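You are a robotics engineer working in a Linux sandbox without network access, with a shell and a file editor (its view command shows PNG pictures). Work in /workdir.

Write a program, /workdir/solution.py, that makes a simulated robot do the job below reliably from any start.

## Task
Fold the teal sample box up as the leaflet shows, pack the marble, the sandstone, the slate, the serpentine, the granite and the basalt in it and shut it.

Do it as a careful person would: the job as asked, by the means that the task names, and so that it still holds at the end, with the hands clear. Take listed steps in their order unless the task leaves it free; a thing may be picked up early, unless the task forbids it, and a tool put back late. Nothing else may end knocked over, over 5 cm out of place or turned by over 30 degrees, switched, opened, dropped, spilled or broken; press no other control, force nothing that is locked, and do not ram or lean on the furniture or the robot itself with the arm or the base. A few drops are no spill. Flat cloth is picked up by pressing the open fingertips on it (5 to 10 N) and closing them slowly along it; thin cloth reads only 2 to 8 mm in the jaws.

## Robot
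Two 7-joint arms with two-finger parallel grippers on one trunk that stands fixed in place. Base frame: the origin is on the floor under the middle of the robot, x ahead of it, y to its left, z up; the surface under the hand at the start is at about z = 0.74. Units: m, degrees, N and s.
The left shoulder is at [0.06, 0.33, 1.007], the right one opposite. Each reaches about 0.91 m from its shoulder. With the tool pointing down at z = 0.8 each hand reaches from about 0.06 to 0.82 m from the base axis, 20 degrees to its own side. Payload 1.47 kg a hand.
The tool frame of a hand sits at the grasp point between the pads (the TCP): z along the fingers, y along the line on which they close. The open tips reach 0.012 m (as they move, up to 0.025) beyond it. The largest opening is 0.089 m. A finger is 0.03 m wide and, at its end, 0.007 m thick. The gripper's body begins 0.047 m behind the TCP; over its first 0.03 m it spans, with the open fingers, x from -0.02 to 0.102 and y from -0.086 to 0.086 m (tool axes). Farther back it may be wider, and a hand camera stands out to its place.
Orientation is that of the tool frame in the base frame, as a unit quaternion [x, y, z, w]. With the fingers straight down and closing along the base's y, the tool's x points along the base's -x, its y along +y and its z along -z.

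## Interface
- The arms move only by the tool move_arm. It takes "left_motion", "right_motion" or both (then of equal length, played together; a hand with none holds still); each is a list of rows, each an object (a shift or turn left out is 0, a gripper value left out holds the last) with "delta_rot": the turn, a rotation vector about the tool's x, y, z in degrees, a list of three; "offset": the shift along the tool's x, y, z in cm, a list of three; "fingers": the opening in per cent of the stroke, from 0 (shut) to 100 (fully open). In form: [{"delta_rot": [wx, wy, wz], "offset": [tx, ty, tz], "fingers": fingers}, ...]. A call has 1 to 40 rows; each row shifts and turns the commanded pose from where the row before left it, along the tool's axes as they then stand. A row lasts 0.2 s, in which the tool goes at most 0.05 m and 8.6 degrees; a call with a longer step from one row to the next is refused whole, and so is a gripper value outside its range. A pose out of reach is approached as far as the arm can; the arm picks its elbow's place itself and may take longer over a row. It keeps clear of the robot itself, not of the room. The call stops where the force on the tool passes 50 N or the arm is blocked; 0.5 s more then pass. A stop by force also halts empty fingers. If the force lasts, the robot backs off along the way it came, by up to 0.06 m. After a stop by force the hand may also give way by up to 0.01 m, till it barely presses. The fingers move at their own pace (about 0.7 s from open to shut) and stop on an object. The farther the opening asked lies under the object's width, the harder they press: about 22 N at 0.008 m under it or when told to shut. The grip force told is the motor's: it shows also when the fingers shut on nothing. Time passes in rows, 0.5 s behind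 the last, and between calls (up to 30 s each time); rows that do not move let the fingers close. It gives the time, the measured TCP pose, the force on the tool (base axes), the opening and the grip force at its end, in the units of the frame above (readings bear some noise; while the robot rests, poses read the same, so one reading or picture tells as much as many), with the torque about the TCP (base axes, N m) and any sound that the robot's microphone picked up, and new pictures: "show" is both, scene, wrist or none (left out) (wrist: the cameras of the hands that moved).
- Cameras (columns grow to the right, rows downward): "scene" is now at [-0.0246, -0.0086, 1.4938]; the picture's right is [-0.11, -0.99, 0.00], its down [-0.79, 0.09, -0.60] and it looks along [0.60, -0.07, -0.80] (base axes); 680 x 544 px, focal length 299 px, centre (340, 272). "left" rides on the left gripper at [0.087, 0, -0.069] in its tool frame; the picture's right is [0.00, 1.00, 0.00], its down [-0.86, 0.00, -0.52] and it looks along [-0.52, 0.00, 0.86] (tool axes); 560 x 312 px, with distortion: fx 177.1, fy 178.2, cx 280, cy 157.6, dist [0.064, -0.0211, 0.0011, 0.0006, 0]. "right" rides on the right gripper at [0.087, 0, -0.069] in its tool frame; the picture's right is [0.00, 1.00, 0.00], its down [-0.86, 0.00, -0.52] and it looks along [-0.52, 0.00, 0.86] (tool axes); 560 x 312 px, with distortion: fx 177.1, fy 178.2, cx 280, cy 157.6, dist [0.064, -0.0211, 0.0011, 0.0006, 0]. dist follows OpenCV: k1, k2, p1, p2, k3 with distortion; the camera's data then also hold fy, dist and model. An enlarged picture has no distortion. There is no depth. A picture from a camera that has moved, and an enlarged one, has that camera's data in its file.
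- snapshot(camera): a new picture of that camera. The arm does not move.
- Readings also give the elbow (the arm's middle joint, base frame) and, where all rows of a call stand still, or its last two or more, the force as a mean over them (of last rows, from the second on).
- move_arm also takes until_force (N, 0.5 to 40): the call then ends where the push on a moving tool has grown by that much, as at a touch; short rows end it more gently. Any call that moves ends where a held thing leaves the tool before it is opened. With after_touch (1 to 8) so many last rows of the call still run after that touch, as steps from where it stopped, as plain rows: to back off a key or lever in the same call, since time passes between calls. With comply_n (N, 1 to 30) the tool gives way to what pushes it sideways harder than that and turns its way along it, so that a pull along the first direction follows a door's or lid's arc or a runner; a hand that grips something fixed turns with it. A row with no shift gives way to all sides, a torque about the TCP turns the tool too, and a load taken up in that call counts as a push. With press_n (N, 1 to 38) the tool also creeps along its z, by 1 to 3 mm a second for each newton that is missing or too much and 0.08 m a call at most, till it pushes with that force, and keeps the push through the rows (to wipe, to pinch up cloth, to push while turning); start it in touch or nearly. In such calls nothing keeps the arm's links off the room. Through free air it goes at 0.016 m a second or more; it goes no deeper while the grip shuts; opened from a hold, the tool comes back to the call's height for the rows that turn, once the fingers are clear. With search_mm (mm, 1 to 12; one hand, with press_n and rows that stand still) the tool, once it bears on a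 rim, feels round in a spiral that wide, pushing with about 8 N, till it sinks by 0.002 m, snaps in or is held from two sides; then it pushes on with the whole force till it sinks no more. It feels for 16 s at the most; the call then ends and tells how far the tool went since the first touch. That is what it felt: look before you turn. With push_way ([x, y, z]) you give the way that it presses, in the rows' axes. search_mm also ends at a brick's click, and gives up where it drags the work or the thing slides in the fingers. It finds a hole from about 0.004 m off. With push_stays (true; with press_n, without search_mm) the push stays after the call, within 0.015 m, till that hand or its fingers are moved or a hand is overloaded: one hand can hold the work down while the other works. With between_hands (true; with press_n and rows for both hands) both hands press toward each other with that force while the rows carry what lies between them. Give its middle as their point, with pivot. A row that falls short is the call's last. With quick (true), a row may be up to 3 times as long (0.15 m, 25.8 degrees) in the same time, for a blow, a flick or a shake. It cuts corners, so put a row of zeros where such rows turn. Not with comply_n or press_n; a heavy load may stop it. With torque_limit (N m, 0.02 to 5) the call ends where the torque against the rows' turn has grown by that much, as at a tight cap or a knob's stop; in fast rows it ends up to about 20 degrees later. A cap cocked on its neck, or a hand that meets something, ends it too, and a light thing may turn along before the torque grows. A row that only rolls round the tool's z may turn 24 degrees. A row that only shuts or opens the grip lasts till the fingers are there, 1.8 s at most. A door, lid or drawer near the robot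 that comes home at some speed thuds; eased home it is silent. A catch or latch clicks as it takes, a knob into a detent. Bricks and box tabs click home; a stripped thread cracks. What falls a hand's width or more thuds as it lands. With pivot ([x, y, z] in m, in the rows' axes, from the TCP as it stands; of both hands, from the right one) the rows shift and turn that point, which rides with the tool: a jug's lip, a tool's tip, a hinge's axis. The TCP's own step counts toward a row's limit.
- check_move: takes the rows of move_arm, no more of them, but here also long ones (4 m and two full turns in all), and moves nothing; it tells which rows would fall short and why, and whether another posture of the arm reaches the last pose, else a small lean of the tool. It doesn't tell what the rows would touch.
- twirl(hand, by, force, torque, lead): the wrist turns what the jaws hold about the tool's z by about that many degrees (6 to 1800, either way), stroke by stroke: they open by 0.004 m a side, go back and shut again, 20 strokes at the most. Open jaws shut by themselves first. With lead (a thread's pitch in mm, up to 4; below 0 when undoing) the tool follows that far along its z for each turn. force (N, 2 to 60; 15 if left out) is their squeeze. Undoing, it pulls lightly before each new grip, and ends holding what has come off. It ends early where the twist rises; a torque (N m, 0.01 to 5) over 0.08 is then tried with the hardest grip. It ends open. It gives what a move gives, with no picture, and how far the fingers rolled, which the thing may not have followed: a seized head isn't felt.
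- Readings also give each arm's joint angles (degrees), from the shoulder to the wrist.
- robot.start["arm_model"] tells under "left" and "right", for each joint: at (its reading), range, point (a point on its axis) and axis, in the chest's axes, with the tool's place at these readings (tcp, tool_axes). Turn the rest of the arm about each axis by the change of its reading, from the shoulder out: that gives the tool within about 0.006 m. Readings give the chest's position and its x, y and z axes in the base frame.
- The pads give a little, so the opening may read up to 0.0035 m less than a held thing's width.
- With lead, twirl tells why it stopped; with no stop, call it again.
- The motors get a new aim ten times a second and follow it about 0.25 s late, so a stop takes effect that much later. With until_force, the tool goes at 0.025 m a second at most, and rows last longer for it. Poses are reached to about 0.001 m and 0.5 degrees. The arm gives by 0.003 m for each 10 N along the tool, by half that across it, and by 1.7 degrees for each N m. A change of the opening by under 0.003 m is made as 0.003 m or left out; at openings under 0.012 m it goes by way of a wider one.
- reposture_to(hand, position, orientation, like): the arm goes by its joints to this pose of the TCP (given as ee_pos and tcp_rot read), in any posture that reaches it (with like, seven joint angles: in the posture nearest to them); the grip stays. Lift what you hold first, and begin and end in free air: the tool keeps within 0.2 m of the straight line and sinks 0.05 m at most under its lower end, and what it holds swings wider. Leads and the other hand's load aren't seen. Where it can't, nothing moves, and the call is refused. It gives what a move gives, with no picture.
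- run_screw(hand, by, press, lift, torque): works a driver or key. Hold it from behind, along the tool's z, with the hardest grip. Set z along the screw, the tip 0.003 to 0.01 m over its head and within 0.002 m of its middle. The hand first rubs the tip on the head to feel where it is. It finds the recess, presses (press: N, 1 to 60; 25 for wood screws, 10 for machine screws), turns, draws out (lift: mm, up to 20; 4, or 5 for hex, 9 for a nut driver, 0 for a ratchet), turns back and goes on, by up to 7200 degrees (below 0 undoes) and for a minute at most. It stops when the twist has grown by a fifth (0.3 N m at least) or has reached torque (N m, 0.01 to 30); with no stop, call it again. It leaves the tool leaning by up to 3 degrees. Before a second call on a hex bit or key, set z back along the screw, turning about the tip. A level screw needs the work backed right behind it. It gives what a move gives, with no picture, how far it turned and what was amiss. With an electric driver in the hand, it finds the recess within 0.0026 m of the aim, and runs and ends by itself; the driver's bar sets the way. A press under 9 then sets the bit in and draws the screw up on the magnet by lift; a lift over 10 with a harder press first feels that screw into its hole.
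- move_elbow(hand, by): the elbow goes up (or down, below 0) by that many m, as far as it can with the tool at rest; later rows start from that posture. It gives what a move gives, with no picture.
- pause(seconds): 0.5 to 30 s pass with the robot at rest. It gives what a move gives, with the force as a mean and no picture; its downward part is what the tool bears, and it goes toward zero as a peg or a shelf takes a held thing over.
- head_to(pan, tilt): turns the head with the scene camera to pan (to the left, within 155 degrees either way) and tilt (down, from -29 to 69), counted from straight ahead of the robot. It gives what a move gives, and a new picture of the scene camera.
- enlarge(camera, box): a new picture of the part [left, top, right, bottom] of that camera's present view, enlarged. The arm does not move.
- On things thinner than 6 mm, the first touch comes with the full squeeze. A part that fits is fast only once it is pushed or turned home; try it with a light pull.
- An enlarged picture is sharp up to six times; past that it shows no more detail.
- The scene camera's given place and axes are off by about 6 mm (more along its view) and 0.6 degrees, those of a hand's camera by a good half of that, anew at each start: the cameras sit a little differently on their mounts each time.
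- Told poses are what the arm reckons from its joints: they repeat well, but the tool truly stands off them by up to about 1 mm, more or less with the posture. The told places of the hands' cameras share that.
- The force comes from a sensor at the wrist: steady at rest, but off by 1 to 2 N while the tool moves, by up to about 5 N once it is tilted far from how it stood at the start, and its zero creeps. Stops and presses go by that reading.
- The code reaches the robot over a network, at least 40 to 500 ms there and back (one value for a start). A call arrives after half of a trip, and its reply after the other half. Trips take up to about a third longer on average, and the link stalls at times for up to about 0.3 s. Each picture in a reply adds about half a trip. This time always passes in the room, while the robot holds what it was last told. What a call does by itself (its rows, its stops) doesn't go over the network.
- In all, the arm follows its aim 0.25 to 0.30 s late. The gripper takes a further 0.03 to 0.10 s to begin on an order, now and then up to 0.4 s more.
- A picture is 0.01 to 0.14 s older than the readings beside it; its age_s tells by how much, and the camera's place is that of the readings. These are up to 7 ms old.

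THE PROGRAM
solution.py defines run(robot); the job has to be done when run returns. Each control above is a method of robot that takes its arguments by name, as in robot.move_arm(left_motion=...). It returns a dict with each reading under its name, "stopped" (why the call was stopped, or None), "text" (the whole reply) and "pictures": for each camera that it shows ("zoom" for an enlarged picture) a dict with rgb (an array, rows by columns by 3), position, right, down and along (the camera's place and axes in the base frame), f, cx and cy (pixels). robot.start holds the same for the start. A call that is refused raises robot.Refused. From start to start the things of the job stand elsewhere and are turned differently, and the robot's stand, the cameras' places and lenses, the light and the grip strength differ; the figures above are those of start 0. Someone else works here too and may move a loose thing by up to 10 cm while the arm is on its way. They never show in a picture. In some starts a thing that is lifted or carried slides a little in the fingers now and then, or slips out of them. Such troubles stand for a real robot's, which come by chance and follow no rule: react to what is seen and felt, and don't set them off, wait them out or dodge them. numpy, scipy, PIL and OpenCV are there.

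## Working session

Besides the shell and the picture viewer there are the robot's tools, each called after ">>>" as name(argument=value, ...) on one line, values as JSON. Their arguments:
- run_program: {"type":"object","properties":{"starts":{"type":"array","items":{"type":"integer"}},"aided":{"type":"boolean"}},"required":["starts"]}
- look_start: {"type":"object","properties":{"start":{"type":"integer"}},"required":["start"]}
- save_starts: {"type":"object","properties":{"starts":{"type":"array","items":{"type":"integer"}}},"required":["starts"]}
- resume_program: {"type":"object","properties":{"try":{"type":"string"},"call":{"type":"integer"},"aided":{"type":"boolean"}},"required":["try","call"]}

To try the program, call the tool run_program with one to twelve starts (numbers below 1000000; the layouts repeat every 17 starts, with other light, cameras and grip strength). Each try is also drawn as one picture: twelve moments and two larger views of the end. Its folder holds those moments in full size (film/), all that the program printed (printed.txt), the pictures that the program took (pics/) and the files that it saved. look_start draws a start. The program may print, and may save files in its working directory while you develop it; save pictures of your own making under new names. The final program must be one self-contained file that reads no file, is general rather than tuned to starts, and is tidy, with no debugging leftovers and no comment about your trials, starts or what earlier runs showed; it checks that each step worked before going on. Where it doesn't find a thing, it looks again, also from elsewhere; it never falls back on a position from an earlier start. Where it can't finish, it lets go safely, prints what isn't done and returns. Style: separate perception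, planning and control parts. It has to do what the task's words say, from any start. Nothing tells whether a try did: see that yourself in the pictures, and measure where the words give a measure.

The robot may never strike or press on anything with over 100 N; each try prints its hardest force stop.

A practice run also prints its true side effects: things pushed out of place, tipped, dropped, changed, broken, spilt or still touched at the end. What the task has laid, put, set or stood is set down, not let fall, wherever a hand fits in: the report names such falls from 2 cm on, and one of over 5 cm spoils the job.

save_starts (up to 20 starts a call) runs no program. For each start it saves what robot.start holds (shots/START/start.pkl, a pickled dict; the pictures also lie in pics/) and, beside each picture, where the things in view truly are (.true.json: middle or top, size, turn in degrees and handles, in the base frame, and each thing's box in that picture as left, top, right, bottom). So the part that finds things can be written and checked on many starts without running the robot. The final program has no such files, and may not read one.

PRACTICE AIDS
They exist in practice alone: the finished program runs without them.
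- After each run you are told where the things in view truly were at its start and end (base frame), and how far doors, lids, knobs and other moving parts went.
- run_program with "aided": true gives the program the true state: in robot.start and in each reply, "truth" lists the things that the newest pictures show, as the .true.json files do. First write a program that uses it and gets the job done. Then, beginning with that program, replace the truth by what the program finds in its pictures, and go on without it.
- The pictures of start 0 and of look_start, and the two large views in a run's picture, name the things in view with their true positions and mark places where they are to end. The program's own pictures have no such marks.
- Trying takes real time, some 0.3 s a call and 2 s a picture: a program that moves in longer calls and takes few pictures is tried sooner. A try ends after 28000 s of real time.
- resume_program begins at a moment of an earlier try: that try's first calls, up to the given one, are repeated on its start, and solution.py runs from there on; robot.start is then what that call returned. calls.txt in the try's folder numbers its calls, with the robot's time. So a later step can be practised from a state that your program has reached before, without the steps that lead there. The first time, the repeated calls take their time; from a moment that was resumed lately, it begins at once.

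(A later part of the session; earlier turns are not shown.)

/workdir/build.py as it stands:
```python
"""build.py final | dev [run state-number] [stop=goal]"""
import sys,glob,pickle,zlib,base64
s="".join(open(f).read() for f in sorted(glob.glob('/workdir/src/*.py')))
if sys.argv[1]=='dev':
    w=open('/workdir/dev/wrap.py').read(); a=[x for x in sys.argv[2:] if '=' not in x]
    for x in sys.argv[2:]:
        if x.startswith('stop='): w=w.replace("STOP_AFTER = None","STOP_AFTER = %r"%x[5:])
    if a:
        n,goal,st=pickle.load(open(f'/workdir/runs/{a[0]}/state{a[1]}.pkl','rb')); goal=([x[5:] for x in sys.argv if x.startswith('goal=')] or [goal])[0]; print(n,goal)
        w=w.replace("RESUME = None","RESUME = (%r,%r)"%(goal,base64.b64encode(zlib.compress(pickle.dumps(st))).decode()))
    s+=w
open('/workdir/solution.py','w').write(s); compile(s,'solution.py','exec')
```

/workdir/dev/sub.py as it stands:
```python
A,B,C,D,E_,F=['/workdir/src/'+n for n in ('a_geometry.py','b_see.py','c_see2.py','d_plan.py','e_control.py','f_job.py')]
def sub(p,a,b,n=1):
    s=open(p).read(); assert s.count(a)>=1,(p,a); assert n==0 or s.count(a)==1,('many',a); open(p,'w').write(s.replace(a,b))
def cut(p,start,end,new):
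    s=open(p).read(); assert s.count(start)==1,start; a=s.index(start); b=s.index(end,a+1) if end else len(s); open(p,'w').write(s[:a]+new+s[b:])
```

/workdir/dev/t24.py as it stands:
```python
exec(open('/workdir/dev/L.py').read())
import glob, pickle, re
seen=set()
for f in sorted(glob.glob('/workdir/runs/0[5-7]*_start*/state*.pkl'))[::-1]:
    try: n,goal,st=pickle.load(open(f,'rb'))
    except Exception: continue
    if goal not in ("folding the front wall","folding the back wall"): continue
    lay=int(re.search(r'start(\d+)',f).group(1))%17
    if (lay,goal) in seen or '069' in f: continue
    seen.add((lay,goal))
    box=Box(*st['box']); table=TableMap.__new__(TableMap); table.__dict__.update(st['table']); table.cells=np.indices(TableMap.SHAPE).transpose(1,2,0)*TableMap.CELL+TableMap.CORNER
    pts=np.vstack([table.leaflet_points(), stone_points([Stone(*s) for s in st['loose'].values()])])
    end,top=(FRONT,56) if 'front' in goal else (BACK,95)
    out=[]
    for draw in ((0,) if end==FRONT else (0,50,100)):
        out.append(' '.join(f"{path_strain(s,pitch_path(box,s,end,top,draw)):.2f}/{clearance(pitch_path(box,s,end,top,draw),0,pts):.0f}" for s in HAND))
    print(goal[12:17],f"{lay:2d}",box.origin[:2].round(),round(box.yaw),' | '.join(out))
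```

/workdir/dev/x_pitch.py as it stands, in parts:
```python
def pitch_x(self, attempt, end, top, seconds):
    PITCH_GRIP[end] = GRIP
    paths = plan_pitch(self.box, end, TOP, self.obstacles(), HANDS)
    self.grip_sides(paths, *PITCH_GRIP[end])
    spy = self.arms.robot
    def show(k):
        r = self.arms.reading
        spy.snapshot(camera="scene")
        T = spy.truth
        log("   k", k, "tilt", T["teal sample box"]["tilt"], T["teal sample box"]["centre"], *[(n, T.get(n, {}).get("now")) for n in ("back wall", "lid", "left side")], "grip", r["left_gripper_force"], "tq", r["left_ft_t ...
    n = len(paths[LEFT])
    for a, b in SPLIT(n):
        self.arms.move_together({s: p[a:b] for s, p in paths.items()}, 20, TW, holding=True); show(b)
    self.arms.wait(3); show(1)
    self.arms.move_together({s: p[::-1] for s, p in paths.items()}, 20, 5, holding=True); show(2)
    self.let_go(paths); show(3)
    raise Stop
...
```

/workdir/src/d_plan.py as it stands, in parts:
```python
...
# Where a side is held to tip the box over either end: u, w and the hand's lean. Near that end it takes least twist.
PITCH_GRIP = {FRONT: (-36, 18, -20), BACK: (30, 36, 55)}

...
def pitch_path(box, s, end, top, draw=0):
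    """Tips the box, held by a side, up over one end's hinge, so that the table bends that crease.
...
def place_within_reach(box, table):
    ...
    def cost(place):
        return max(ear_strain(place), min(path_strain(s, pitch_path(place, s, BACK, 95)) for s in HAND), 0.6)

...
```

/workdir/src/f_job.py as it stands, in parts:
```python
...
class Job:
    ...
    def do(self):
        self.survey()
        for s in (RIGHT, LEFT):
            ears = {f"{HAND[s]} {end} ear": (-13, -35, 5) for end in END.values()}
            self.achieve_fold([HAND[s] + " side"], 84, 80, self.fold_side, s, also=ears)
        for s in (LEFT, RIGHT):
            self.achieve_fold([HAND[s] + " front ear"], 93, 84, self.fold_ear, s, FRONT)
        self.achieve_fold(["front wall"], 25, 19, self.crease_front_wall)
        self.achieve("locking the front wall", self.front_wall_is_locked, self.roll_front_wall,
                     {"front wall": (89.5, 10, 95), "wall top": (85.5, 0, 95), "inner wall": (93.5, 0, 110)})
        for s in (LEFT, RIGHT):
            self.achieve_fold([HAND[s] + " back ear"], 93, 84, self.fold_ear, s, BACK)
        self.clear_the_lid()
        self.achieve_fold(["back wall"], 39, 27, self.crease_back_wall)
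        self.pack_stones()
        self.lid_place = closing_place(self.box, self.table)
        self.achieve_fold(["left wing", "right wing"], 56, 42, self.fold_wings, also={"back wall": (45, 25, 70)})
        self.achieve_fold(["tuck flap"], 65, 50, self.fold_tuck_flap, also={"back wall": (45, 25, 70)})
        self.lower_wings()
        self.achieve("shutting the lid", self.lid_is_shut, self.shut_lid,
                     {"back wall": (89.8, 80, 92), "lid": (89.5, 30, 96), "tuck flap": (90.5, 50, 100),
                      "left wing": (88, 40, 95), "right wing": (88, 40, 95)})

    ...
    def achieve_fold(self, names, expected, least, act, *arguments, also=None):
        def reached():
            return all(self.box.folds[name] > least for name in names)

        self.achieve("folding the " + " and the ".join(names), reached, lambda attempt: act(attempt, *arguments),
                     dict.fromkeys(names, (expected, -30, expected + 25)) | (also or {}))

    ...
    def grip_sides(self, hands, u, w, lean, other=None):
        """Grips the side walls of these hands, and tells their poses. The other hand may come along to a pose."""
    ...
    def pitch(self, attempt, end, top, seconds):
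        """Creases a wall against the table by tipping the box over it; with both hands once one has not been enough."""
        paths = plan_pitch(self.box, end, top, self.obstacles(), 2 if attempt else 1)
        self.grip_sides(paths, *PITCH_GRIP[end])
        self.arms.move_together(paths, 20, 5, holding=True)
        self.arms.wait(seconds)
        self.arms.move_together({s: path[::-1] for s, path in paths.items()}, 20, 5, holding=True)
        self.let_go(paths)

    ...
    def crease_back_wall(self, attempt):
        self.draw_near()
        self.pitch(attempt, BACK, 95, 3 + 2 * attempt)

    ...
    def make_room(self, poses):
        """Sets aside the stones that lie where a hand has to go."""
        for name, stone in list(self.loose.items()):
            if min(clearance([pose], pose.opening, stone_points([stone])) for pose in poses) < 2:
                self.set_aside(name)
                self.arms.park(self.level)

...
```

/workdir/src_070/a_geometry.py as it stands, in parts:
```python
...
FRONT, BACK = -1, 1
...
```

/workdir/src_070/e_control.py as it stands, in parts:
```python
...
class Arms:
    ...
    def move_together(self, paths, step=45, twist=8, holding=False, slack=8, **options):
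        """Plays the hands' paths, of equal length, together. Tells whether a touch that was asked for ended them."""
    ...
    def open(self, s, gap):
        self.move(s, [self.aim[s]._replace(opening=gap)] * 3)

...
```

>>> resume_program(try="074_start1042", call=227, aided=true)

```text
start 1042: the program ran to its end; ended at 501 s after 16 calls; force stops 0; side effects: none; picture: runs/076_start1042/film.png
truly, at the start (base frame, m): teal sample box middle [0.577, -0.031, 0.741], turned -85.0 degrees; marble middle [0.621, 0.371, 0.75], turned 104.0 degrees; teal sample box inside top [0.579, -0.031, 0.743], turned -85.0 degrees; sandstone middle [0.682, -0.272, 0.75], turned -116.0 degrees; slate middle [0.516, -0.277, 0.75], turned 147.0 degrees; serpentine middle [0.71, 0.227, 0.75], turned 115.0 degrees; granite middle [0.561, 0.187, 0.75], turned 156.0 degrees; basalt middle [0.548, -0.365, 0.75], turned -101.0 degrees; teal sample box right side middle [0.589, -0.167, 0.741], turned to 0.0 degrees (shut 90.0, open 0.0); teal sample box right front ear middle [0.497, -0.175, 0.741], turned to -0.0 degrees (shut 90.0, open 0.0); teal sample box left front ear middle [0.473, 0.098, 0.741], turned to -0.0 degrees (shut 90.0, open 0.0); teal sample box right back ear middle [0.68, -0.159, 0.741], turned to 0.0 degrees (shut 90.0, open 0.0); teal sample box left side middle [0.565, 0.106, 0.741], turned to 0.0 degrees (shut 90.0, open 0.0); teal sample box wall top middle [0.456, -0.041, 0.741], turned to -0.0 degrees (shut 90.0, open 0.0); teal sample box front wall middle [0.485, -0.039, 0.741], turned to -0.0 degrees (shut 90.0, open 0.0); teal sample box inner wall middle [0.428, -0.044, 0.741], turned to -0.0 degrees (shut 90.0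, open 0.0)
truly, at the end (base frame, m): teal sample box middle [0.511, -0.041, 0.741], turned -84.0 degrees; marble middle [0.621, 0.371, 0.75], turned 104.0 degrees; teal sample box inside top [0.512, -0.04, 0.743], turned -84.0 degrees; sandstone middle [0.682, -0.272, 0.75], turned -116.0 degrees; slate middle [0.516, -0.277, 0.75], turned 147.0 degrees; serpentine middle [0.71, 0.227, 0.75], turned 115.0 degrees; granite middle [0.561, 0.187, 0.75], turned 156.0 degrees; basalt middle [0.548, -0.365, 0.75], turned -101.0 degrees; teal sample box left side middle [0.5, 0.07, 0.767], turned to 90.1 degrees (shut 90.0, open 0.0); teal sample box left back ear middle [0.565, 0.048, 0.767], turned to 90.4 degrees (shut 90.0, open 0.0); teal sample box back wall middle [0.598, -0.032, 0.756], turned to 35.2 degrees (shut 90.0, open 0.0); teal sample box left lid wing middle [0.659, 0.101, 0.808], turned to 0.2 degrees (shut 90.0, open 0.0); teal sample box inner wall middle [0.451, -0.046, 0.768], turned to 91.2 degrees (shut 90.0, open 0.0); teal sample box wall top middle [0.448, -0.047, 0.793], turned to 88.0 degrees (shut 90.0, open 0.0); teal sample box front wall middle [0.444, -0.047, 0.767], turned to 89.4 degrees (shut 90.0, open 0.0); teal sample box lid middle [0.669, -0.025, 0.806], turned to -0.2 degrees (shut 90.0, open 0.0)
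truly, parts that move: teal sample box right side turns from 90 (shut) to 0 (open) degrees: 0 at the start, 0 to 89.7 on the way, 89.7 at the end; teal sample box right front ear turns from 90 (shut) to 0 (open) degrees: -0 at the start, -0 to -0 on the way, -0 at the end; teal sample box left front ear turns from 90 (shut) to 0 (open) degrees: -0 at the start, -0 to -0 on the way, -0 at the end; teal sample box right back ear turns from 90 (shut) to 0 (open) degrees: 0 at the start, 0 to 89.8 on the way, 89.8 at the end; teal sample box left side turns from 90 (shut) to 0 (open) degrees: 0 at the start, 0 to 90.1 on the way, 90.1 at the end; teal sample box wall top turns from 90 (shut) to 0 (open) degrees: -0 at the start, -0 to 88 on the way, 88 at the end; teal sample box front wall turns from 90 (shut) to 0 (open) degrees: -0 at the start, -0 to 89.4 on the way, 89.4 at the end; teal sample box inner wall turns from 90 (shut) to 0 (open) degrees: -0 at the start, -0 to 91.2 on the way, 91.2 at the end
stopped [16] LOOK (510.0,-40.5,740.0,5.5) sup0.94 err[-1.   0.5] -0.5 tilt0 fw=92/89 wt=84/88 iw=93/91 bw=-1/35 ls=90 lfe=91 lbe=94/90 rs=89 rfe=91 rbe=93
```

```bash
cd /workdir; cut -c1-220 runs/076_start1042/log.txt | tail -12
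```

```text
[4] == bringing the back of the box within reach (1s)
[5] move approach | l11 [ 42.9 116.2  69.4] F[0.7 0.1 0.3] g44.4
[7] move grip_sides | l9 [ 43.  116.2  25.4] F[0.4 0.1 0.2] g44.4
[8] move grip_sides | l4 [ 42.6 111.4  25.6] F[0.8 0.  0.1] g3.2
[9] move pitch_x | l35 [ 13.9 110.7  28.9] F[1.5 0.4 3.1] g3.2
   k 18 tilt 84 [0.495, -0.042, 0.809] ('back wall', 83.3) ('lid', 0.9) ('left side', 90.1) grip 17.5 tq [0.02, -0.08, 0.05]
[11] paus wait
   k 1 tilt 84 [0.495, -0.042, 0.809] ('back wall', 83.6) ('lid', 0.7) ('left side', 90.1) grip 17.2 tq [0.05, -0.07, 0.02]
[13] move pitch_x | l35 [ 42.9 111.3  27.2] F[1.3 0.2 2.4] g2.8
   k 2 tilt 1 [0.511, -0.041, 0.742] ('back wall', 35.5) ('lid', -0.0) ('left side', 90.1) grip 17.1 tq [0.01, 0.29, -0.02]
[15] move let_go | l3 [ 43.  111.6  25.1] F[0.7 0.2 0.5] g18.0
   k 3 tilt 0 [0.511, -0.041, 0.741] ('back wall', 35.2) ('lid', -0.2) ('left side', 90.1) grip 0.1 tq [-0.06, 0.13, -0.04]
```

```bash
cd /workdir; cat > /tmp/ed.py <<'EOF'
exec(open('/workdir/dev/sub.py').read())
sub(D,"BACK: (30, 36, 55)}","BACK: (42, 26, 46)}")
sub(D,"pitch_path(place, s, BACK, 95)","pitch_path(place, s, BACK, 90)")
sub(F,"self.pitch(attempt, BACK, 95, 3 + 2 * attempt)","self.pitch(attempt, BACK, 90, 4 + 2 * attempt)")
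sub(F,'self.achieve_fold(["back wall"], 39, 27,','self.achieve_fold(["back wall"], 38, 27,')
sub(F,'''        self.grip_sides(paths, *PITCH_GRIP[end])
        self.arms.move_together(paths, 20, 5, holding=True)
''','''        self.make_room(sum(paths.values(), []))
        self.grip_sides(paths, *PITCH_GRIP[end])
        self.arms.move_together(paths, 20, 3, holding=True)
''')
sub(F,"for s, path in paths.items()}, 20, 5, holding=True)","for s, path in paths.items()}, 20, 6, holding=True)")
EOF
python3 /tmp/ed.py; python3 dev/lint.py; sed -i 's/(BACK,95)/(BACK,90)/' dev/t24.py; python3 dev/t24.py | sort; cat dev/t23.py | head -40
```

```text
1952 lines
back   0 [409. -97.] 4 0.86/63 1.00/32 | 0.38/61 1.00/32 | 0.00/54 1.00/32
back   1 [437. 209.] -21 0.91/31 0.75/99 | 0.62/31 0.39/100 | 0.62/31 0.06/100
back   2 [443.  21.] 6 0.69/40 1.31/50 | 0.48/40 0.77/59 | 0.48/40 0.24/64
back   3 [465. -34.] 11 0.87/51 1.50/87 | 0.38/48 0.95/81 | 0.00/58 0.40/75
back   4 [496. 107.] 25 0.50/61 2.87/60 | 0.50/55 2.32/60 | 0.50/67 1.77/60
back   5 [511. -39.] 5 1.64/67 1.79/55 | 1.13/43 1.24/55 | 0.62/51 0.70/55
back   6 [487.  74.] -23 1.87/70 0.61/34 | 1.31/70 0.18/38 | 0.76/70 0.00/69
back   7 [490. -17.] 21 0.60/44 2.10/35 | 0.13/46 1.54/35 | 0.00/55 0.99/35
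back   8 [546.   7.] 24 1.04/61 2.84/68 | 0.57/70 2.28/68 | 0.11/78 1.73/63
back   9 [449.  43.] -13 1.36/65 0.63/67 | 0.80/58 0.15/48 | 0.33/61 0.00/56
back  10 [451.  -1.] -4 1.23/50 0.93/58 | 0.70/50 0.41/60 | 0.24/50 0.30/56
back  11 [512. -40.] -28 2.75/41 0.41/41 | 2.20/41 0.00/32 | 1.64/41 0.00/46
back  12 [489. 120.] -23 1.74/65 0.76/45 | 1.19/65 0.35/62 | 0.64/65 0.00/86
back  13 [463.  53.] 6 0.85/90 1.65/50 | 0.49/90 1.12/54 | 0.49/90 0.59/63
back  14 [430. -54.] 11 0.57/70 1.05/56 | 0.08/78 0.57/59 | 0.03/73 0.57/59
back  15 [513.  30.] -26 2.38/59 0.63/46 | 1.82/59 0.19/53 | 1.27/59 0.00/58
back  16 [410. -13.] 0 0.69/43 0.66/66 | 0.50/59 0.66/92 | 0.50/68 0.66/100
front  0 [536. -90.] 7 0.00/72 0.69/67
front  1 [536. 162.] -17 0.60/52 0.00/100
front  2 [513.  28.] 6 0.61/52 0.32/83
front  3 [555. -15.] 10 0.00/56 0.20/85
front  4 [529. 124.] 26 0.73/81 0.69/68
front  5 [580. -32.] 6 0.00/52 0.09/66
front  6 [504.  60.] -22 0.63/84 0.00/76
front  7 [484. -11.] 23 0.06/100 0.63/45
front  8 [591.  39.] 25 0.00/79 0.82/78
front  9 [502.  31.] -14 0.69/66 0.09/62
front 10 [580.  -7.] -3 0.04/59 0.00/75
front 11 [548. -63.] -29 0.58/50 0.09/69
front 12 [592.  70.] -25 0.39/79 0.00/69
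front 13 [519.  57.] 6 0.73/100 0.10/79
front 14 [483. -44.] 10 0.19/77 0.95/71
front 15 [582.  -5.] -26 0.58/74 0.00/74
front 16 [445. -11.] 0 0.88/82 1.04/100
exec(open('/workdir/dev/L.py').read())
class T:
    def __init__(s,e): s.e=e
    def margin(s,p): return np.asarray(p)[...,0]-s.e
print("x y yaw | sides ears fpitch roll | pulled: x ears pitch0 draw->strain")
rng=np.random.default_rng(0); rows=[]
for k in range(400):
    edge=rng.choice([270,320,370,420]); x=edge+rng.uniform(140,280)
    if not 435<x<600: continue
    box=Box((x,rng.uniform(-100,165),740),rng.uniform(-30,30))
    sides=max(max(strain(s,side_finger(box,s,0,168,0)),strain(s,floor_hold(box,s,0,5))) for s in HAND)
    ears=max(max(path_strain(s,sum(ear_strokes(box,s,FRONT,18),[])),path_strain(s,side_grip(box,s,0,22,0)[:2])) for s in HAND)
    fp=min(path_strain(s,pitch_path(box,s,FRONT,56)) for s in HAND)
    roll=min(max(path_strain(s,sum(roll_strokes(box,s),[])),path_strain(-s,sum(pinch_strokes(box,-s),[]))) for s in HAND)
    p=place_within_reach(box,T(edge))
    be=max(path_strain(s,sum(ear_strokes(p,s,BACK,18),[])) for s in HAND)
    bp=[min(path_strain(s,pitch_path(p,s,BACK,95,d)) for s in HAND) for d in (0,25,50,75,100,125)]
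    rows.append([edge,*box.origin[:2],box.yaw,sides,ears,fp,roll,p.origin[0],be,*bp])
R=np.array(rows); print(len(R)); print('max',R.max(0)); print('frac>0.97',(R[:,[4,5,6,7,9,10,11,12,13,14,15]]>0.97).mean(0))
for r in R[np.argsort(-R[:,[4,5,6,7,9,14]].max(1))][:14]: print(r)
```

```bash
cd /workdir; python3 build.py dev
```

```text
(no output)
```

>>> run_program(starts=[1038,1041,1043,1045,1048,1049,1052,1053])

```text
start 1038: the program ran to its end; ended at 950 s after 439 calls; force stops 0; side effects: none; picture: runs/077_start1038/film.png
truly, at the start (base frame, m): teal sample box middle [0.528, 0.156, 0.741], turned -108.0 degrees; marble middle [0.73, 0.339, 0.75], turned 42.0 degrees; teal sample box inside top [0.529, 0.155, 0.743], turned -108.0 degrees; sandstone middle [0.412, -0.112, 0.75], turned -125.0 degrees; slate middle [0.501, -0.122, 0.75], turned 127.0 degrees; serpentine middle [0.467, 0.378, 0.75], turned -156.0 degrees; granite middle [0.627, 0.449, 0.75], turned -120.0 degrees; basalt middle [0.624, -0.232, 0.75], turned 41.0 degrees; teal sample box right side middle [0.486, 0.025, 0.741], turned to 0.0 degrees (shut 90.0, open 0.0); teal sample box right back ear middle [0.574, -0.003, 0.741], turned to 0.0 degrees (shut 90.0, open 0.0); teal sample box right front ear middle [0.398, 0.053, 0.741], turned to -0.0 degrees (shut 90.0, open 0.0); teal sample box right lid wing middle [0.663, -0.02, 0.741], turned to 0.0 degrees (shut 90.0, open 0.0); teal sample box inner wall middle [0.385, 0.201, 0.741], turned to -0.0 degrees (shut 90.0, open 0.0); teal sample box wall top middle [0.412, 0.193, 0.741], turned to -0.0 degrees (shut 90.0, open 0.0); teal sample box front wall middle [0.44, 0.184, 0.741], turned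 to -0.0 degrees (shut 90.0, open 0.0); teal sample box left front ear middle [0.481, 0.314, 0.741], turned to -0.0 degrees (shut 90.0, open 0.0)
truly, at the end (base frame, m): teal sample box middle [0.472, -0.03, 0.741], turned -90.0 degrees; marble middle [0.498, 0.032, 0.753], turned -90.0 degrees; teal sample box inside top [0.474, -0.03, 0.743], turned -90.0 degrees; sandstone middle [0.499, -0.089, 0.753], turned -90.0 degrees; slate middle [0.45, -0.09, 0.753], turned 90.0 degrees; serpentine middle [0.451, 0.032, 0.753], turned -90.0 degrees; granite middle [0.446, -0.029, 0.753], turned -91.0 degrees; teal sample box right side middle [0.472, -0.141, 0.767], turned to 89.2 degrees (shut 90.0, open 0.0); teal sample box right lid wing middle [0.475, -0.137, 0.774], turned to 87.8 degrees (shut 90.0, open 0.0)
truly, parts that move: teal sample box right side turns from 90 (shut) to 0 (open) degrees: 0 at the start, 0 to 149.7 on the way, 89.2 at the end; teal sample box right back ear turns from 90 (shut) to 0 (open) degrees: 0 at the start, -39.9 to 159.5 on the way, 90 at the end; teal sample box right front ear turns from 90 (shut) to 0 (open) degrees: -0 at the start, -40 to 160.7 on the way, 89.6 at the end; teal sample box right lid wing turns from 90 (shut) to 0 (open) degrees: 0 at the start, 0 to 99.8 on the way, 87.8 at the end; teal sample box inner wall turns from 90 (shut) to 0 (open) degrees: -0 at the start, -0 to 109.2 on the way, 91.1 at the end; teal sample box wall top turns from 90 (shut) to 0 (open) degrees: -0 at the start, -0 to 98.2 on the way, 88.1 at the end; teal sample box front wall turns from 90 (shut) to 0 (open) degrees: -0 at the start, -0 to 90.9 on the way, 89.4 at the end; teal sample box left front ear turns from 90 (shut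) to 0 (open) degrees: -0 at the start, -27.9 to 159.3 on the way, 89.6 at the end
DONE [439] LOOK (472.6,-29.9,739.7,-0.0) sup0.69 fw=89 wt=84 iw=93 bw=89 lid=91 tf=89 ls=90 lfe=91 lbe=92 lw=88 rs=89 rfe=91 rbe=92 rw=88

start 1041: the program ran to its end; ended at 971 s after 458 calls; force stops 0; side effects: none; picture: runs/077_start1041/film.png
truly, at the start (base frame, m): teal sample box middle [0.52, 0.126, 0.741], turned -64.0 degrees; marble middle [0.474, 0.357, 0.75], turned -5.0 degrees; teal sample box inside top [0.522, 0.127, 0.743], turned -64.0 degrees; sandstone middle [0.456, -0.13, 0.75], turned -152.0 degrees; slate middle [0.551, -0.194, 0.75], turned 69.0 degrees; serpentine middle [0.738, 0.396, 0.75], turned -96.0 degrees; granite middle [0.46, 0.433, 0.75], turned -173.0 degrees; basalt middle [0.65, -0.212, 0.75], turned 98.0 degrees; teal sample box right front ear middle [0.496, -0.037, 0.741], turned to -0.0 degrees (shut 90.0, open 0.0); teal sample box right side middle [0.58, 0.003, 0.741], turned to 0.0 degrees (shut 90.0, open 0.0); teal sample box inner wall middle [0.386, 0.062, 0.741], turned to -0.0 degrees (shut 90.0, open 0.0); teal sample box wall top middle [0.411, 0.074, 0.741], turned to -0.0 degrees (shut 90.0, open 0.0); teal sample box left front ear middle [0.378, 0.21, 0.741], turned to -0.0 degrees (shut 90.0, open 0.0); teal sample box front wall middle [0.437, 0.087, 0.741], turned to -0.0 degrees (shut 90.0, open 0.0); teal sample box left side middle [0.461, 0.25, 0.741], turned to 0.0 degrees (shut 90.0, open 0.0); teal sample box left back ear middle [0.544, 0.29, 0.741], turned to 0.0 degrees (shut 90.0, open 0.0)
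truly, at the end (base frame, m): teal sample box middle [0.465, -0.029, 0.741], turned -90.0 degrees; marble middle [0.494, 0.032, 0.753], turned -90.0 degrees; teal sample box inside top [0.466, -0.029, 0.743], turned -90.0 degrees; sandstone middle [0.493, -0.091, 0.753], turned -90.0 degrees; slate middle [0.443, -0.09, 0.753], turned 90.0 degrees; serpentine middle [0.444, 0.032, 0.753], turned -90.0 degrees; granite middle [0.438, -0.029, 0.753], turned 91.0 degrees; teal sample box right side middle [0.465, -0.141, 0.767], turned to 89.2 degrees (shut 90.0, open 0.0); teal sample box right lid wing middle [0.469, -0.137, 0.774], turned to 87.8 degrees (shut 90.0, open 0.0); teal sample box right front ear middle [0.401, -0.112, 0.767], turned to 89.6 degrees (shut 90.0, open 0.0)
truly, parts that move: teal sample box right front ear turns from 90 (shut) to 0 (open) degrees: -0 at the start, -27.1 to 160.3 on the way, 89.6 at the end; teal sample box right side turns from 90 (shut) to 0 (open) degrees: 0 at the start, 0 to 146 on the way, 89.2 at the end; teal sample box inner wall turns from 90 (shut) to 0 (open) degrees: -0 at the start, -0 to 109.7 on the way, 92.5 at the end; teal sample box wall top turns from 90 (shut) to 0 (open) degrees: -0 at the start, -0 to 97.4 on the way, 86.6 at the end; teal sample box left front ear turns from 90 (shut) to 0 (open) degrees: -0 at the start, -36.4 to 161 on the way, 89.6 at the end; teal sample box front wall turns from 90 (shut) to 0 (open) degrees: -0 at the start, -0 to 91 on the way, 89.4 at the end; teal sample box left side turns from 90 (shut) to 0 (open) degrees: 0 at the start, 0 to 148.8 on the way, 89.7 at the end; teal sample box left back ear turns from 90 (shut) to 0 (open) degrees: 0 at the start, -36.4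 to 159 on the way, 89.5 at the end
DONE [458] LOOK (465.3,-28.2,739.9,0.4) sup0.88 fw=89 wt=84 iw=93 bw=88 lid=91 tf=89 ls=91 lfe=90 lbe=92 lw=91 rs=91 rfe=91 rbe=93 rw=88

start 1043: the program ran to its end; ended at 1169 s after 526 calls; force stops 0; side effects: none; picture: runs/077_start1043/film.png
truly, at the start (base frame, m): teal sample box middle [0.499, 0.056, 0.741], turned -112.0 degrees; marble middle [0.685, 0.369, 0.75], turned 49.0 degrees; teal sample box inside top [0.5, 0.055, 0.743], turned -112.0 degrees; sandstone middle [0.627, -0.195, 0.75], turned 146.0 degrees; slate middle [0.535, -0.19, 0.75], turned 77.0 degrees; serpentine middle [0.713, 0.273, 0.75], turned 23.0 degrees; granite middle [0.58, 0.314, 0.75], turned 89.0 degrees; basalt middle [0.378, -0.168, 0.75], turned 85.0 degrees; teal sample box right back ear middle [0.533, -0.105, 0.741], turned to 0.0 degrees (shut 90.0, open 0.0); teal sample box right side middle [0.448, -0.072, 0.741], turned to 0.0 degrees (shut 90.0, open 0.0); teal sample box right lid wing middle [0.622, -0.128, 0.741], turned to 0.0 degrees (shut 90.0, open 0.0); teal sample box right front ear middle [0.362, -0.038, 0.741], turned to -0.0 degrees (shut 90.0, open 0.0); teal sample box back wall middle [0.584, 0.022, 0.741], turned to -0.0 degrees (shut 90.0, open 0.0); teal sample box lid middle [0.665, -0.01, 0.741], turned to -0.0 degrees (shut 90.0, open 0.0); teal sample box lid flap middle [0.742, -0.041, 0.741], turned to 0.0 degrees (shut 90.0, open 0.0); teal sample box front wall middle [0.413, 0.09, 0.741], turned to -0.0 degrees (shut 90.0, open 0.0)
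truly, at the end (base frame, m): teal sample box middle [0.447, -0.027, 0.741], turned -90.0 degrees; marble middle [0.472, 0.033, 0.753], turned 90.0 degrees; teal sample box inside top [0.448, -0.027, 0.743], turned -90.0 degrees; sandstone middle [0.476, -0.088, 0.753], turned -89.0 degrees; slate middle [0.428, -0.088, 0.753], turned 90.0 degrees; serpentine middle [0.424, 0.033, 0.753], turned -89.0 degrees; granite middle [0.424, -0.027, 0.753], turned 91.0 degrees; basalt middle [0.476, -0.028, 0.753], turned 90.0 degrees; teal sample box right lid wing middle [0.448, -0.135, 0.79], turned to 87.5 degrees (shut 90.0, open 0.0); teal sample box right side middle [0.447, -0.139, 0.767], turned to 89.1 degrees (shut 90.0, open 0.0)
truly, parts that move: teal sample box right back ear turns from 90 (shut) to 0 (open) degrees: 0 at the start, -40.6 to 161.8 on the way, 91.3 at the end; teal sample box right side turns from 90 (shut) to 0 (open) degrees: 0 at the start, 0 to 149.8 on the way, 89.1 at the end; teal sample box right lid wing turns from 90 (shut) to 0 (open) degrees: 0 at the start, 0 to 99.7 on the way, 87.5 at the end; teal sample box right front ear turns from 90 (shut) to 0 (open) degrees: -0 at the start, -40.7 to 161.8 on the way, 89.6 at the end; teal sample box back wall turns from 90 (shut) to 0 (open) degrees: -0 at the start, -1.2 to 90.6 on the way, 88.4 at the end; teal sample box lid turns from 90 (shut) to 0 (open) degrees: -0 at the start, -0.2 to 85.7 on the way, 77.6 at the end; teal sample box lid flap turns from 90 (shut) to 0 (open) degrees: 0 at the start, 0 to 104.1 on the way, 46.8 at the end; teal sample box front wall turns from 90 (shut) to 0 (open) degrees: -0 at the start, -0 to 90.9 on the way, 89.4 at the end
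Not done: shutting the lid (4 tries failed). Not packed: none. The box is not shut.

start 1045: the program ran to its end; ended at 1009 s after 467 calls; force stops 0; side effects: none; picture: runs/077_start1045/film.png
truly, at the start (base frame, m): teal sample box middle [0.586, 0.04, 0.741], turned -65.0 degrees; marble middle [0.476, 0.338, 0.75], turned -155.0 degrees; teal sample box inside top [0.587, 0.041, 0.743], turned -65.0 degrees; sandstone middle [0.637, -0.342, 0.75], turned 80.0 degrees; slate middle [0.683, -0.197, 0.75], turned -176.0 degrees; serpentine middle [0.685, 0.346, 0.75], turned 11.0 degrees; granite middle [0.586, 0.294, 0.75], turned -45.0 degrees; basalt middle [0.754, -0.313, 0.75], turned -34.0 degrees; teal sample box left side middle [0.527, 0.164, 0.741], turned to 0.0 degrees (shut 90.0, open 0.0); teal sample box left front ear middle [0.444, 0.125, 0.741], turned to -0.0 degrees (shut 90.0, open 0.0); teal sample box left back ear middle [0.61, 0.203, 0.741], turned to 0.0 degrees (shut 90.0, open 0.0); teal sample box front wall middle [0.503, 0.001, 0.741], turned to -0.0 degrees (shut 90.0, open 0.0); teal sample box wall top middle [0.476, -0.011, 0.741], turned to -0.0 degrees (shut 90.0, open 0.0); teal sample box left lid wing middle [0.697, 0.232, 0.741], turned to 0.0 degrees (shut 90.0, open 0.0); teal sample box inner wall middle [0.451, -0.024, 0.741], turned to -0.0 degrees (shut 90.0, open 0.0); teal sample box back wall middle [0.669, 0.08, 0.741], turned to -0.0 degrees (shut 90.0, open 0.0)
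truly, at the end (base frame, m): teal sample box middle [0.502, -0.063, 0.741], turned -89.0 degrees; marble middle [0.53, -0.002, 0.753], turned -90.0 degrees; teal sample box inside top [0.504, -0.063, 0.743], turned -89.0 degrees; sandstone middle [0.529, -0.124, 0.753], turned 90.0 degrees; slate middle [0.48, -0.125, 0.753], turned -90.0 degrees; serpentine middle [0.48, -0.003, 0.753], turned -90.0 degrees; granite middle [0.476, -0.064, 0.753], turned -90.0 degrees; teal sample box right side middle [0.503, -0.174, 0.767], turned to 89.3 degrees (shut 90.0, open 0.0); teal sample box right lid wing middle [0.506, -0.17, 0.774], turned to 87.8 degrees (shut 90.0, open 0.0); teal sample box right front ear middle [0.44, -0.146, 0.767], turned to 89.6 degrees (shut 90.0, open 0.0); teal sample box right back ear middle [0.566, -0.145, 0.767], turned to 91.2 degrees (shut 90.0, open 0.0)
truly, parts that move: teal sample box left side turns from 90 (shut) to 0 (open) degrees: 0 at the start, 0 to 147.9 on the way, 89.9 at the end; teal sample box left front ear turns from 90 (shut) to 0 (open) degrees: -0 at the start, -32.4 to 163 on the way, 89.6 at the end; teal sample box left back ear turns from 90 (shut) to 0 (open) degrees: 0 at the start, -32.4 to 162.8 on the way, 91.6 at the end; teal sample box front wall turns from 90 (shut) to 0 (open) degrees: -0 at the start, -0 to 91.1 on the way, 89.4 at the end; teal sample box wall top turns from 90 (shut) to 0 (open) degrees: -0 at the start, -0 to 96.2 on the way, 86.5 at the end; teal sample box left lid wing turns from 90 (shut) to 0 (open) degrees: 0 at the start, -0.4 to 98.6 on the way, 87.9 at the end; teal sample box inner wall turns from 90 (shut) to 0 (open) degrees: -0 at the start, -0 to 109 on the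 way, 92.7 at the end; teal sample box back wall turns from 90 (shut) to 0 (open) degrees: -0 at the start, -1.2 to 89.3 on the way, 89.3 at the end
DONE [467] LOOK (501.6,-64.9,739.3,0.6) sup0.49 fw=90 wt=84 iw=93 bw=90 lid=90 tf=89 ls=91 lfe=92 lbe=93 lw=88 rs=91 rfe=91 rbe=92 rw=88

start 1048: the program ran to its end; ended at 961 s after 438 calls; force stops 0; side effects: none; picture: runs/077_start1048/film.png
truly, at the start (base frame, m): teal sample box middle [0.544, -0.064, 0.741], turned -119.0 degrees; marble middle [0.479, 0.24, 0.75], turned 34.0 degrees; teal sample box inside top [0.545, -0.065, 0.743], turned -119.0 degrees; sandstone middle [0.453, -0.313, 0.75], turned 160.0 degrees; slate middle [0.37, -0.245, 0.75], turned 158.0 degrees; serpentine middle [0.532, 0.163, 0.75], turned -85.0 degrees; granite middle [0.488, 0.344, 0.75], turned 25.0 degrees; basalt middle [0.579, -0.305, 0.75], turned 109.0 degrees; teal sample box right side middle [0.478, -0.184, 0.741], turned to 0.0 degrees (shut 90.0, open 0.0); teal sample box right back ear middle [0.558, -0.228, 0.741], turned to 0.0 degrees (shut 90.0, open 0.0); teal sample box right front ear middle [0.397, -0.14, 0.741], turned to -0.0 degrees (shut 90.0, open 0.0); teal sample box left front ear middle [0.529, 0.101, 0.741], turned to -0.0 degrees (shut 90.0, open 0.0); teal sample box inner wall middle [0.413, 0.008, 0.741], turned to -0.0 degrees (shut 90.0, open 0.0); teal sample box wall top middle [0.438, -0.006, 0.741], turned to -0.0 degrees (shut 90.0, open 0.0); teal sample box front wall middle [0.463, -0.02, 0.741], turned to -0.0 degrees (shut 90.0, open 0.0); teal sample box right lid wing middle [0.643, -0.262, 0.741], turned to 0.0 degrees (shut 90.0, open 0.0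)
truly, at the end (base frame, m): teal sample box middle [0.462, -0.059, 0.741], turned -91.0 degrees; marble middle [0.49, 0.001, 0.753], turned 89.0 degrees; teal sample box inside top [0.464, -0.059, 0.743], turned -91.0 degrees; sandstone middle [0.489, -0.121, 0.753], turned 89.0 degrees; slate middle [0.439, -0.119, 0.753], turned -91.0 degrees; serpentine middle [0.441, 0.003, 0.753], turned -91.0 degrees; granite middle [0.441, -0.06, 0.753], turned 89.0 degrees; teal sample box right lid wing middle [0.463, -0.167, 0.774], turned to 87.8 degrees (shut 90.0, open 0.0); teal sample box right side middle [0.46, -0.171, 0.767], turned to 89.3 degrees (shut 90.0, open 0.0); teal sample box right back ear middle [0.524, -0.143, 0.767], turned to 89.5 degrees (shut 90.0, open 0.0)
truly, parts that move: teal sample box right side turns from 90 (shut) to 0 (open) degrees: 0 at the start, 0 to 149.6 on the way, 89.3 at the end; teal sample box right back ear turns from 90 (shut) to 0 (open) degrees: 0 at the start, -39.4 to 169.3 on the way, 89.5 at the end; teal sample box right front ear turns from 90 (shut) to 0 (open) degrees: -0 at the start, -39.5 to 161.8 on the way, 89.6 at the end; teal sample box left front ear turns from 90 (shut) to 0 (open) degrees: -0 at the start, -27.9 to 160.3 on the way, 89.6 at the end; teal sample box inner wall turns from 90 (shut) to 0 (open) degrees: -0 at the start, -0 to 108.7 on the way, 91.7 at the end; teal sample box wall top turns from 90 (shut) to 0 (open) degrees: -0 at the start, -0 to 97.8 on the way, 87.5 at the end; teal sample box front wall turns from 90 (shut) to 0 (open) degrees: -0 at the start, -0 to 90.9 on the way, 89.4 at the end; teal sample box right lid wing turns from 90 (shut) to 0 (open) degrees: 0 at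 the start, 0 to 99.6 on the way, 87.8 at the end
DONE [438] LOOK (463.3,-60.9,740.1,-1.0) sup0.43 fw=89 wt=84 iw=93 bw=91 lid=89 tf=64 ls=91 lfe=91 lbe=91 lw=85 rs=92 rfe=92 rbe=91 rw=73

start 1049: the program ran to its end; ended at 946 s after 461 calls; force stops 0; side effects: none; picture: runs/077_start1049/film.png
truly, at the start (base frame, m): teal sample box middle [0.587, 0.066, 0.741], turned -115.0 degrees; marble middle [0.441, 0.395, 0.75], turned -144.0 degrees; teal sample box inside top [0.589, 0.066, 0.743], turned -115.0 degrees; sandstone middle [0.627, -0.171, 0.75], turned 90.0 degrees; slate middle [0.746, -0.181, 0.75], turned 57.0 degrees; serpentine middle [0.668, 0.344, 0.75], turned 31.0 degrees; granite middle [0.557, 0.351, 0.75], turned 158.0 degrees; basalt middle [0.516, -0.247, 0.75], turned 128.0 degrees; teal sample box left front ear middle [0.562, 0.23, 0.741], turned to -0.0 degrees (shut 90.0, open 0.0); teal sample box right front ear middle [0.445, -0.018, 0.741], turned to -0.0 degrees (shut 90.0, open 0.0); teal sample box right side middle [0.529, -0.058, 0.741], turned to 0.0 degrees (shut 90.0, open 0.0); teal sample box right back ear middle [0.612, -0.097, 0.741], turned to 0.0 degrees (shut 90.0, open 0.0); teal sample box left side middle [0.646, 0.19, 0.741], turned to 0.0 degrees (shut 90.0, open 0.0); teal sample box inner wall middle [0.452, 0.13, 0.741], turned to -0.0 degrees (shut 90.0, open 0.0); teal sample box wall top middle [0.478, 0.118, 0.741], turned to -0.0 degrees (shut 90.0, open 0.0); teal sample box front wall middle [0.504, 0.106, 0.741], turned to -0.0 degrees (shut 90.0, open 0.0)
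truly, at the end (base frame, m): teal sample box middle [0.473, -0.031, 0.741], turned -90.0 degrees; marble middle [0.499, 0.029, 0.753], turned -90.0 degrees; teal sample box inside top [0.474, -0.031, 0.743], turned -90.0 degrees; sandstone middle [0.502, -0.091, 0.753], turned 90.0 degrees; slate middle [0.453, -0.092, 0.753], turned 90.0 degrees; serpentine middle [0.448, 0.03, 0.753], turned 90.0 degrees; granite middle [0.447, -0.032, 0.753], turned -90.0 degrees; teal sample box right lid wing middle [0.475, -0.139, 0.774], turned to 87.8 degrees (shut 90.0, open 0.0); teal sample box right side middle [0.473, -0.143, 0.767], turned to 89.2 degrees (shut 90.0, open 0.0)
truly, parts that move: teal sample box left front ear turns from 90 (shut) to 0 (open) degrees: -0 at the start, -27.9 to 161.4 on the way, 89.6 at the end; teal sample box right front ear turns from 90 (shut) to 0 (open) degrees: -0 at the start, -44 to 161.5 on the way, 89.6 at the end; teal sample box right side turns from 90 (shut) to 0 (open) degrees: 0 at the start, 0 to 150.7 on the way, 89.2 at the end; teal sample box right back ear turns from 90 (shut) to 0 (open) degrees: 0 at the start, -43.9 to 160.7 on the way, 90.5 at the end; teal sample box left side turns from 90 (shut) to 0 (open) degrees: 0 at the start, 0 to 146.7 on the way, 89.6 at the end; teal sample box inner wall turns from 90 (shut) to 0 (open) degrees: -0 at the start, -0 to 107.7 on the way, 91.1 at the end; teal sample box wall top turns from 90 (shut) to 0 (open) degrees: -0 at the start, -0 to 97.5 on the way, 88.1 at the end; teal sample box front wall turns from 90 (shut) to 0 (open) degrees: -0 at the start, -0 to 90.9 on the way, 89.4 at the end
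DONE [461] LOOK (471.8,-31.9,739.5,0.5) sup0.57 fw=89 wt=84 iw=93 bw=92 lid=89 tf=89 ls=91 lfe=90 lbe=93 lw=88 rs=91 rfe=91 rbe=92 rw=88

start 1052: the program ran to its end; ended at 1028 s after 440 calls; force stops 0; side effects: none; picture: runs/077_start1052/film.png
truly, at the start (base frame, m): teal sample box middle [0.576, -0.007, 0.741], turned -116.0 degrees; marble middle [0.542, 0.341, 0.75], turned 28.0 degrees; teal sample box inside top [0.578, -0.008, 0.743], turned -116.0 degrees; sandstone middle [0.652, -0.303, 0.75], turned -174.0 degrees; slate middle [0.427, -0.223, 0.75], turned 45.0 degrees; serpentine middle [0.543, 0.263, 0.75], turned 18.0 degrees; granite middle [0.422, 0.408, 0.75], turned 118.0 degrees; basalt middle [0.542, -0.236, 0.75], turned 44.0 degrees; teal sample box right front ear middle [0.433, -0.09, 0.741], turned to -0.0 degrees (shut 90.0, open 0.0); teal sample box left front ear middle [0.553, 0.157, 0.741], turned to -0.0 degrees (shut 90.0, open 0.0); teal sample box right side middle [0.516, -0.13, 0.741], turned to 0.0 degrees (shut 90.0, open 0.0); teal sample box inner wall middle [0.442, 0.059, 0.741], turned to -0.0 degrees (shut 90.0, open 0.0); teal sample box wall top middle [0.468, 0.046, 0.741], turned to -0.0 degrees (shut 90.0, open 0.0); teal sample box right back ear middle [0.599, -0.17, 0.741], turned to 0.0 degrees (shut 90.0, open 0.0); teal sample box left side middle [0.637, 0.116, 0.741], turned to 0.0 degrees (shut 90.0, open 0.0); teal sample box front wall middle [0.494, 0.034, 0.741], turned to -0.0 degrees (shut 90.0, open 0.0)
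truly, at the end (base frame, m): teal sample box middle [0.468, -0.029, 0.741], turned -89.0 degrees; marble middle [0.495, 0.032, 0.753], turned 91.0 degrees; teal sample box inside top [0.469, -0.029, 0.743], turned -89.0 degrees; sandstone middle [0.498, -0.088, 0.753], turned -89.0 degrees; slate middle [0.448, -0.088, 0.753], turned 91.0 degrees; serpentine middle [0.447, 0.032, 0.753], turned 91.0 degrees; granite middle [0.44, -0.028, 0.753], turned -89.0 degrees; teal sample box right side middle [0.469, -0.141, 0.767], turned to 89.9 degrees (shut 90.0, open 0.0); teal sample box right lid wing middle [0.473, -0.137, 0.774], turned to 88.0 degrees (shut 90.0, open 0.0)
truly, parts that move: teal sample box right front ear turns from 90 (shut) to 0 (open) degrees: -0 at the start, -37.6 to 160.6 on the way, 89.6 at the end; teal sample box left front ear turns from 90 (shut) to 0 (open) degrees: -0 at the start, -27.4 to 159.6 on the way, 89.6 at the end; teal sample box right side turns from 90 (shut) to 0 (open) degrees: 0 at the start, 0 to 149.1 on the way, 89.9 at the end; teal sample box inner wall turns from 90 (shut) to 0 (open) degrees: -0 at the start, -0 to 109.1 on the way, 92.3 at the end; teal sample box wall top turns from 90 (shut) to 0 (open) degrees: -0 at the start, -0 to 97.7 on the way, 86.9 at the end; teal sample box right back ear turns from 90 (shut) to 0 (open) degrees: 0 at the start, -37.6 to 160.9 on the way, 89.5 at the end; teal sample box left side turns from 90 (shut) to 0 (open) degrees: 0 at the start, 0 to 146.1 on the way, 89.9 at the end; teal sample box front wall turns from 90 (shut) to 0 (open) degrees: -0 at the start, -0 to 91 on the way, 89.4 at the end
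DONE [440] LOOK (468.1,-30.5,739.7,0.7) sup0.34 fw=89 wt=84 iw=93 bw=89 lid=90 tf=89 ls=91 lfe=91 lbe=91 lw=85 rs=91 rfe=91 rbe=93 rw=88

start 1053: the program ran to its end; ended at 1053 s after 439 calls; force stops 0; side effects: none; picture: runs/077_start1053/film.png
truly, at the start (base frame, m): teal sample box middle [0.442, -0.01, 0.741], turned -90.0 degrees; marble middle [0.394, 0.269, 0.75], turned 0.0 degrees; teal sample box inside top [0.444, -0.01, 0.743], turned -90.0 degrees; sandstone middle [0.713, -0.221, 0.75], turned -168.0 degrees; slate middle [0.626, -0.343, 0.75], turned -116.0 degrees; serpentine middle [0.66, 0.198, 0.75], turned -76.0 degrees; granite middle [0.51, 0.231, 0.75], turned -142.0 degrees; basalt middle [0.519, -0.364, 0.75], turned -151.0 degrees; teal sample box left back ear middle [0.533, 0.127, 0.741], turned to 0.0 degrees (shut 90.0, open 0.0); teal sample box left side middle [0.441, 0.127, 0.741], turned to 0.0 degrees (shut 90.0, open 0.0); teal sample box left lid wing middle [0.624, 0.117, 0.741], turned to 0.0 degrees (shut 90.0, open 0.0); teal sample box left front ear middle [0.349, 0.126, 0.741], turned to -0.0 degrees (shut 90.0, open 0.0); teal sample box right side middle [0.443, -0.147, 0.741], turned to 0.0 degrees (shut 90.0, open 0.0); teal sample box right front ear middle [0.35, -0.148, 0.741], turned to -0.0 degrees (shut 90.0, open 0.0); teal sample box back wall middle [0.534, -0.01, 0.741], turned to -0.0 degrees (shut 90.0, open 0.0); teal sample box right back ear middle [0.534, -0.147, 0.741], turned to 0.0 degrees (shut 90.0, open 0.0)
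truly, at the end (base frame, m): teal sample box middle [0.464, -0.028, 0.741], turned -90.0 degrees; marble middle [0.491, 0.034, 0.753], turned -89.0 degrees; teal sample box inside top [0.466, -0.028, 0.743], turned -90.0 degrees; sandstone middle [0.492, -0.088, 0.753], turned -90.0 degrees; slate middle [0.442, -0.089, 0.753], turned -90.0 degrees; serpentine middle [0.444, 0.032, 0.753], turned -90.0 degrees; granite middle [0.442, -0.027, 0.753], turned 90.0 degrees; teal sample box right lid wing middle [0.468, -0.135, 0.775], turned to 88.0 degrees (shut 90.0, open 0.0); teal sample box right side middle [0.465, -0.139, 0.767], turned to 89.9 degrees (shut 90.0, open 0.0); teal sample box right front ear middle [0.402, -0.11, 0.767], turned to 89.6 degrees (shut 90.0, open 0.0)
truly, parts that move: teal sample box left back ear turns from 90 (shut) to 0 (open) degrees: 0 at the start, -29.5 to 161.4 on the way, 89.5 at the end; teal sample box left side turns from 90 (shut) to 0 (open) degrees: 0 at the start, 0 to 147.3 on the way, 89.9 at the end; teal sample box left lid wing turns from 90 (shut) to 0 (open) degrees: 0 at the start, 0 to 99.2 on the way, 88 at the end; teal sample box left front ear turns from 90 (shut) to 0 (open) degrees: -0 at the start, -29.6 to 160.6 on the way, 89.6 at the end; teal sample box right side turns from 90 (shut) to 0 (open) degrees: 0 at the start, 0 to 151.5 on the way, 89.9 at the end; teal sample box right front ear turns from 90 (shut) to 0 (open) degrees: -0 at the start, -47 to 163.6 on the way, 89.6 at the end; teal sample box back wall turns from 90 (shut) to 0 (open) degrees: -0 at the start, -1.2 to 89.5 on the way, 88.4 at the end; teal sample box right back ear turns from 90 (shut) to 0 (open) degrees: 0 at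 the start, -47 to 160.5 on the way, 89.5 at the end
DONE [439] LOOK (465.4,-27.3,739.4,0.4) sup0.72 fw=88 wt=84 iw=93 bw=90 lid=89 tf=89 ls=91 lfe=91 lbe=93 lw=85 rs=91 rfe=93 rbe=93 rw=88
```

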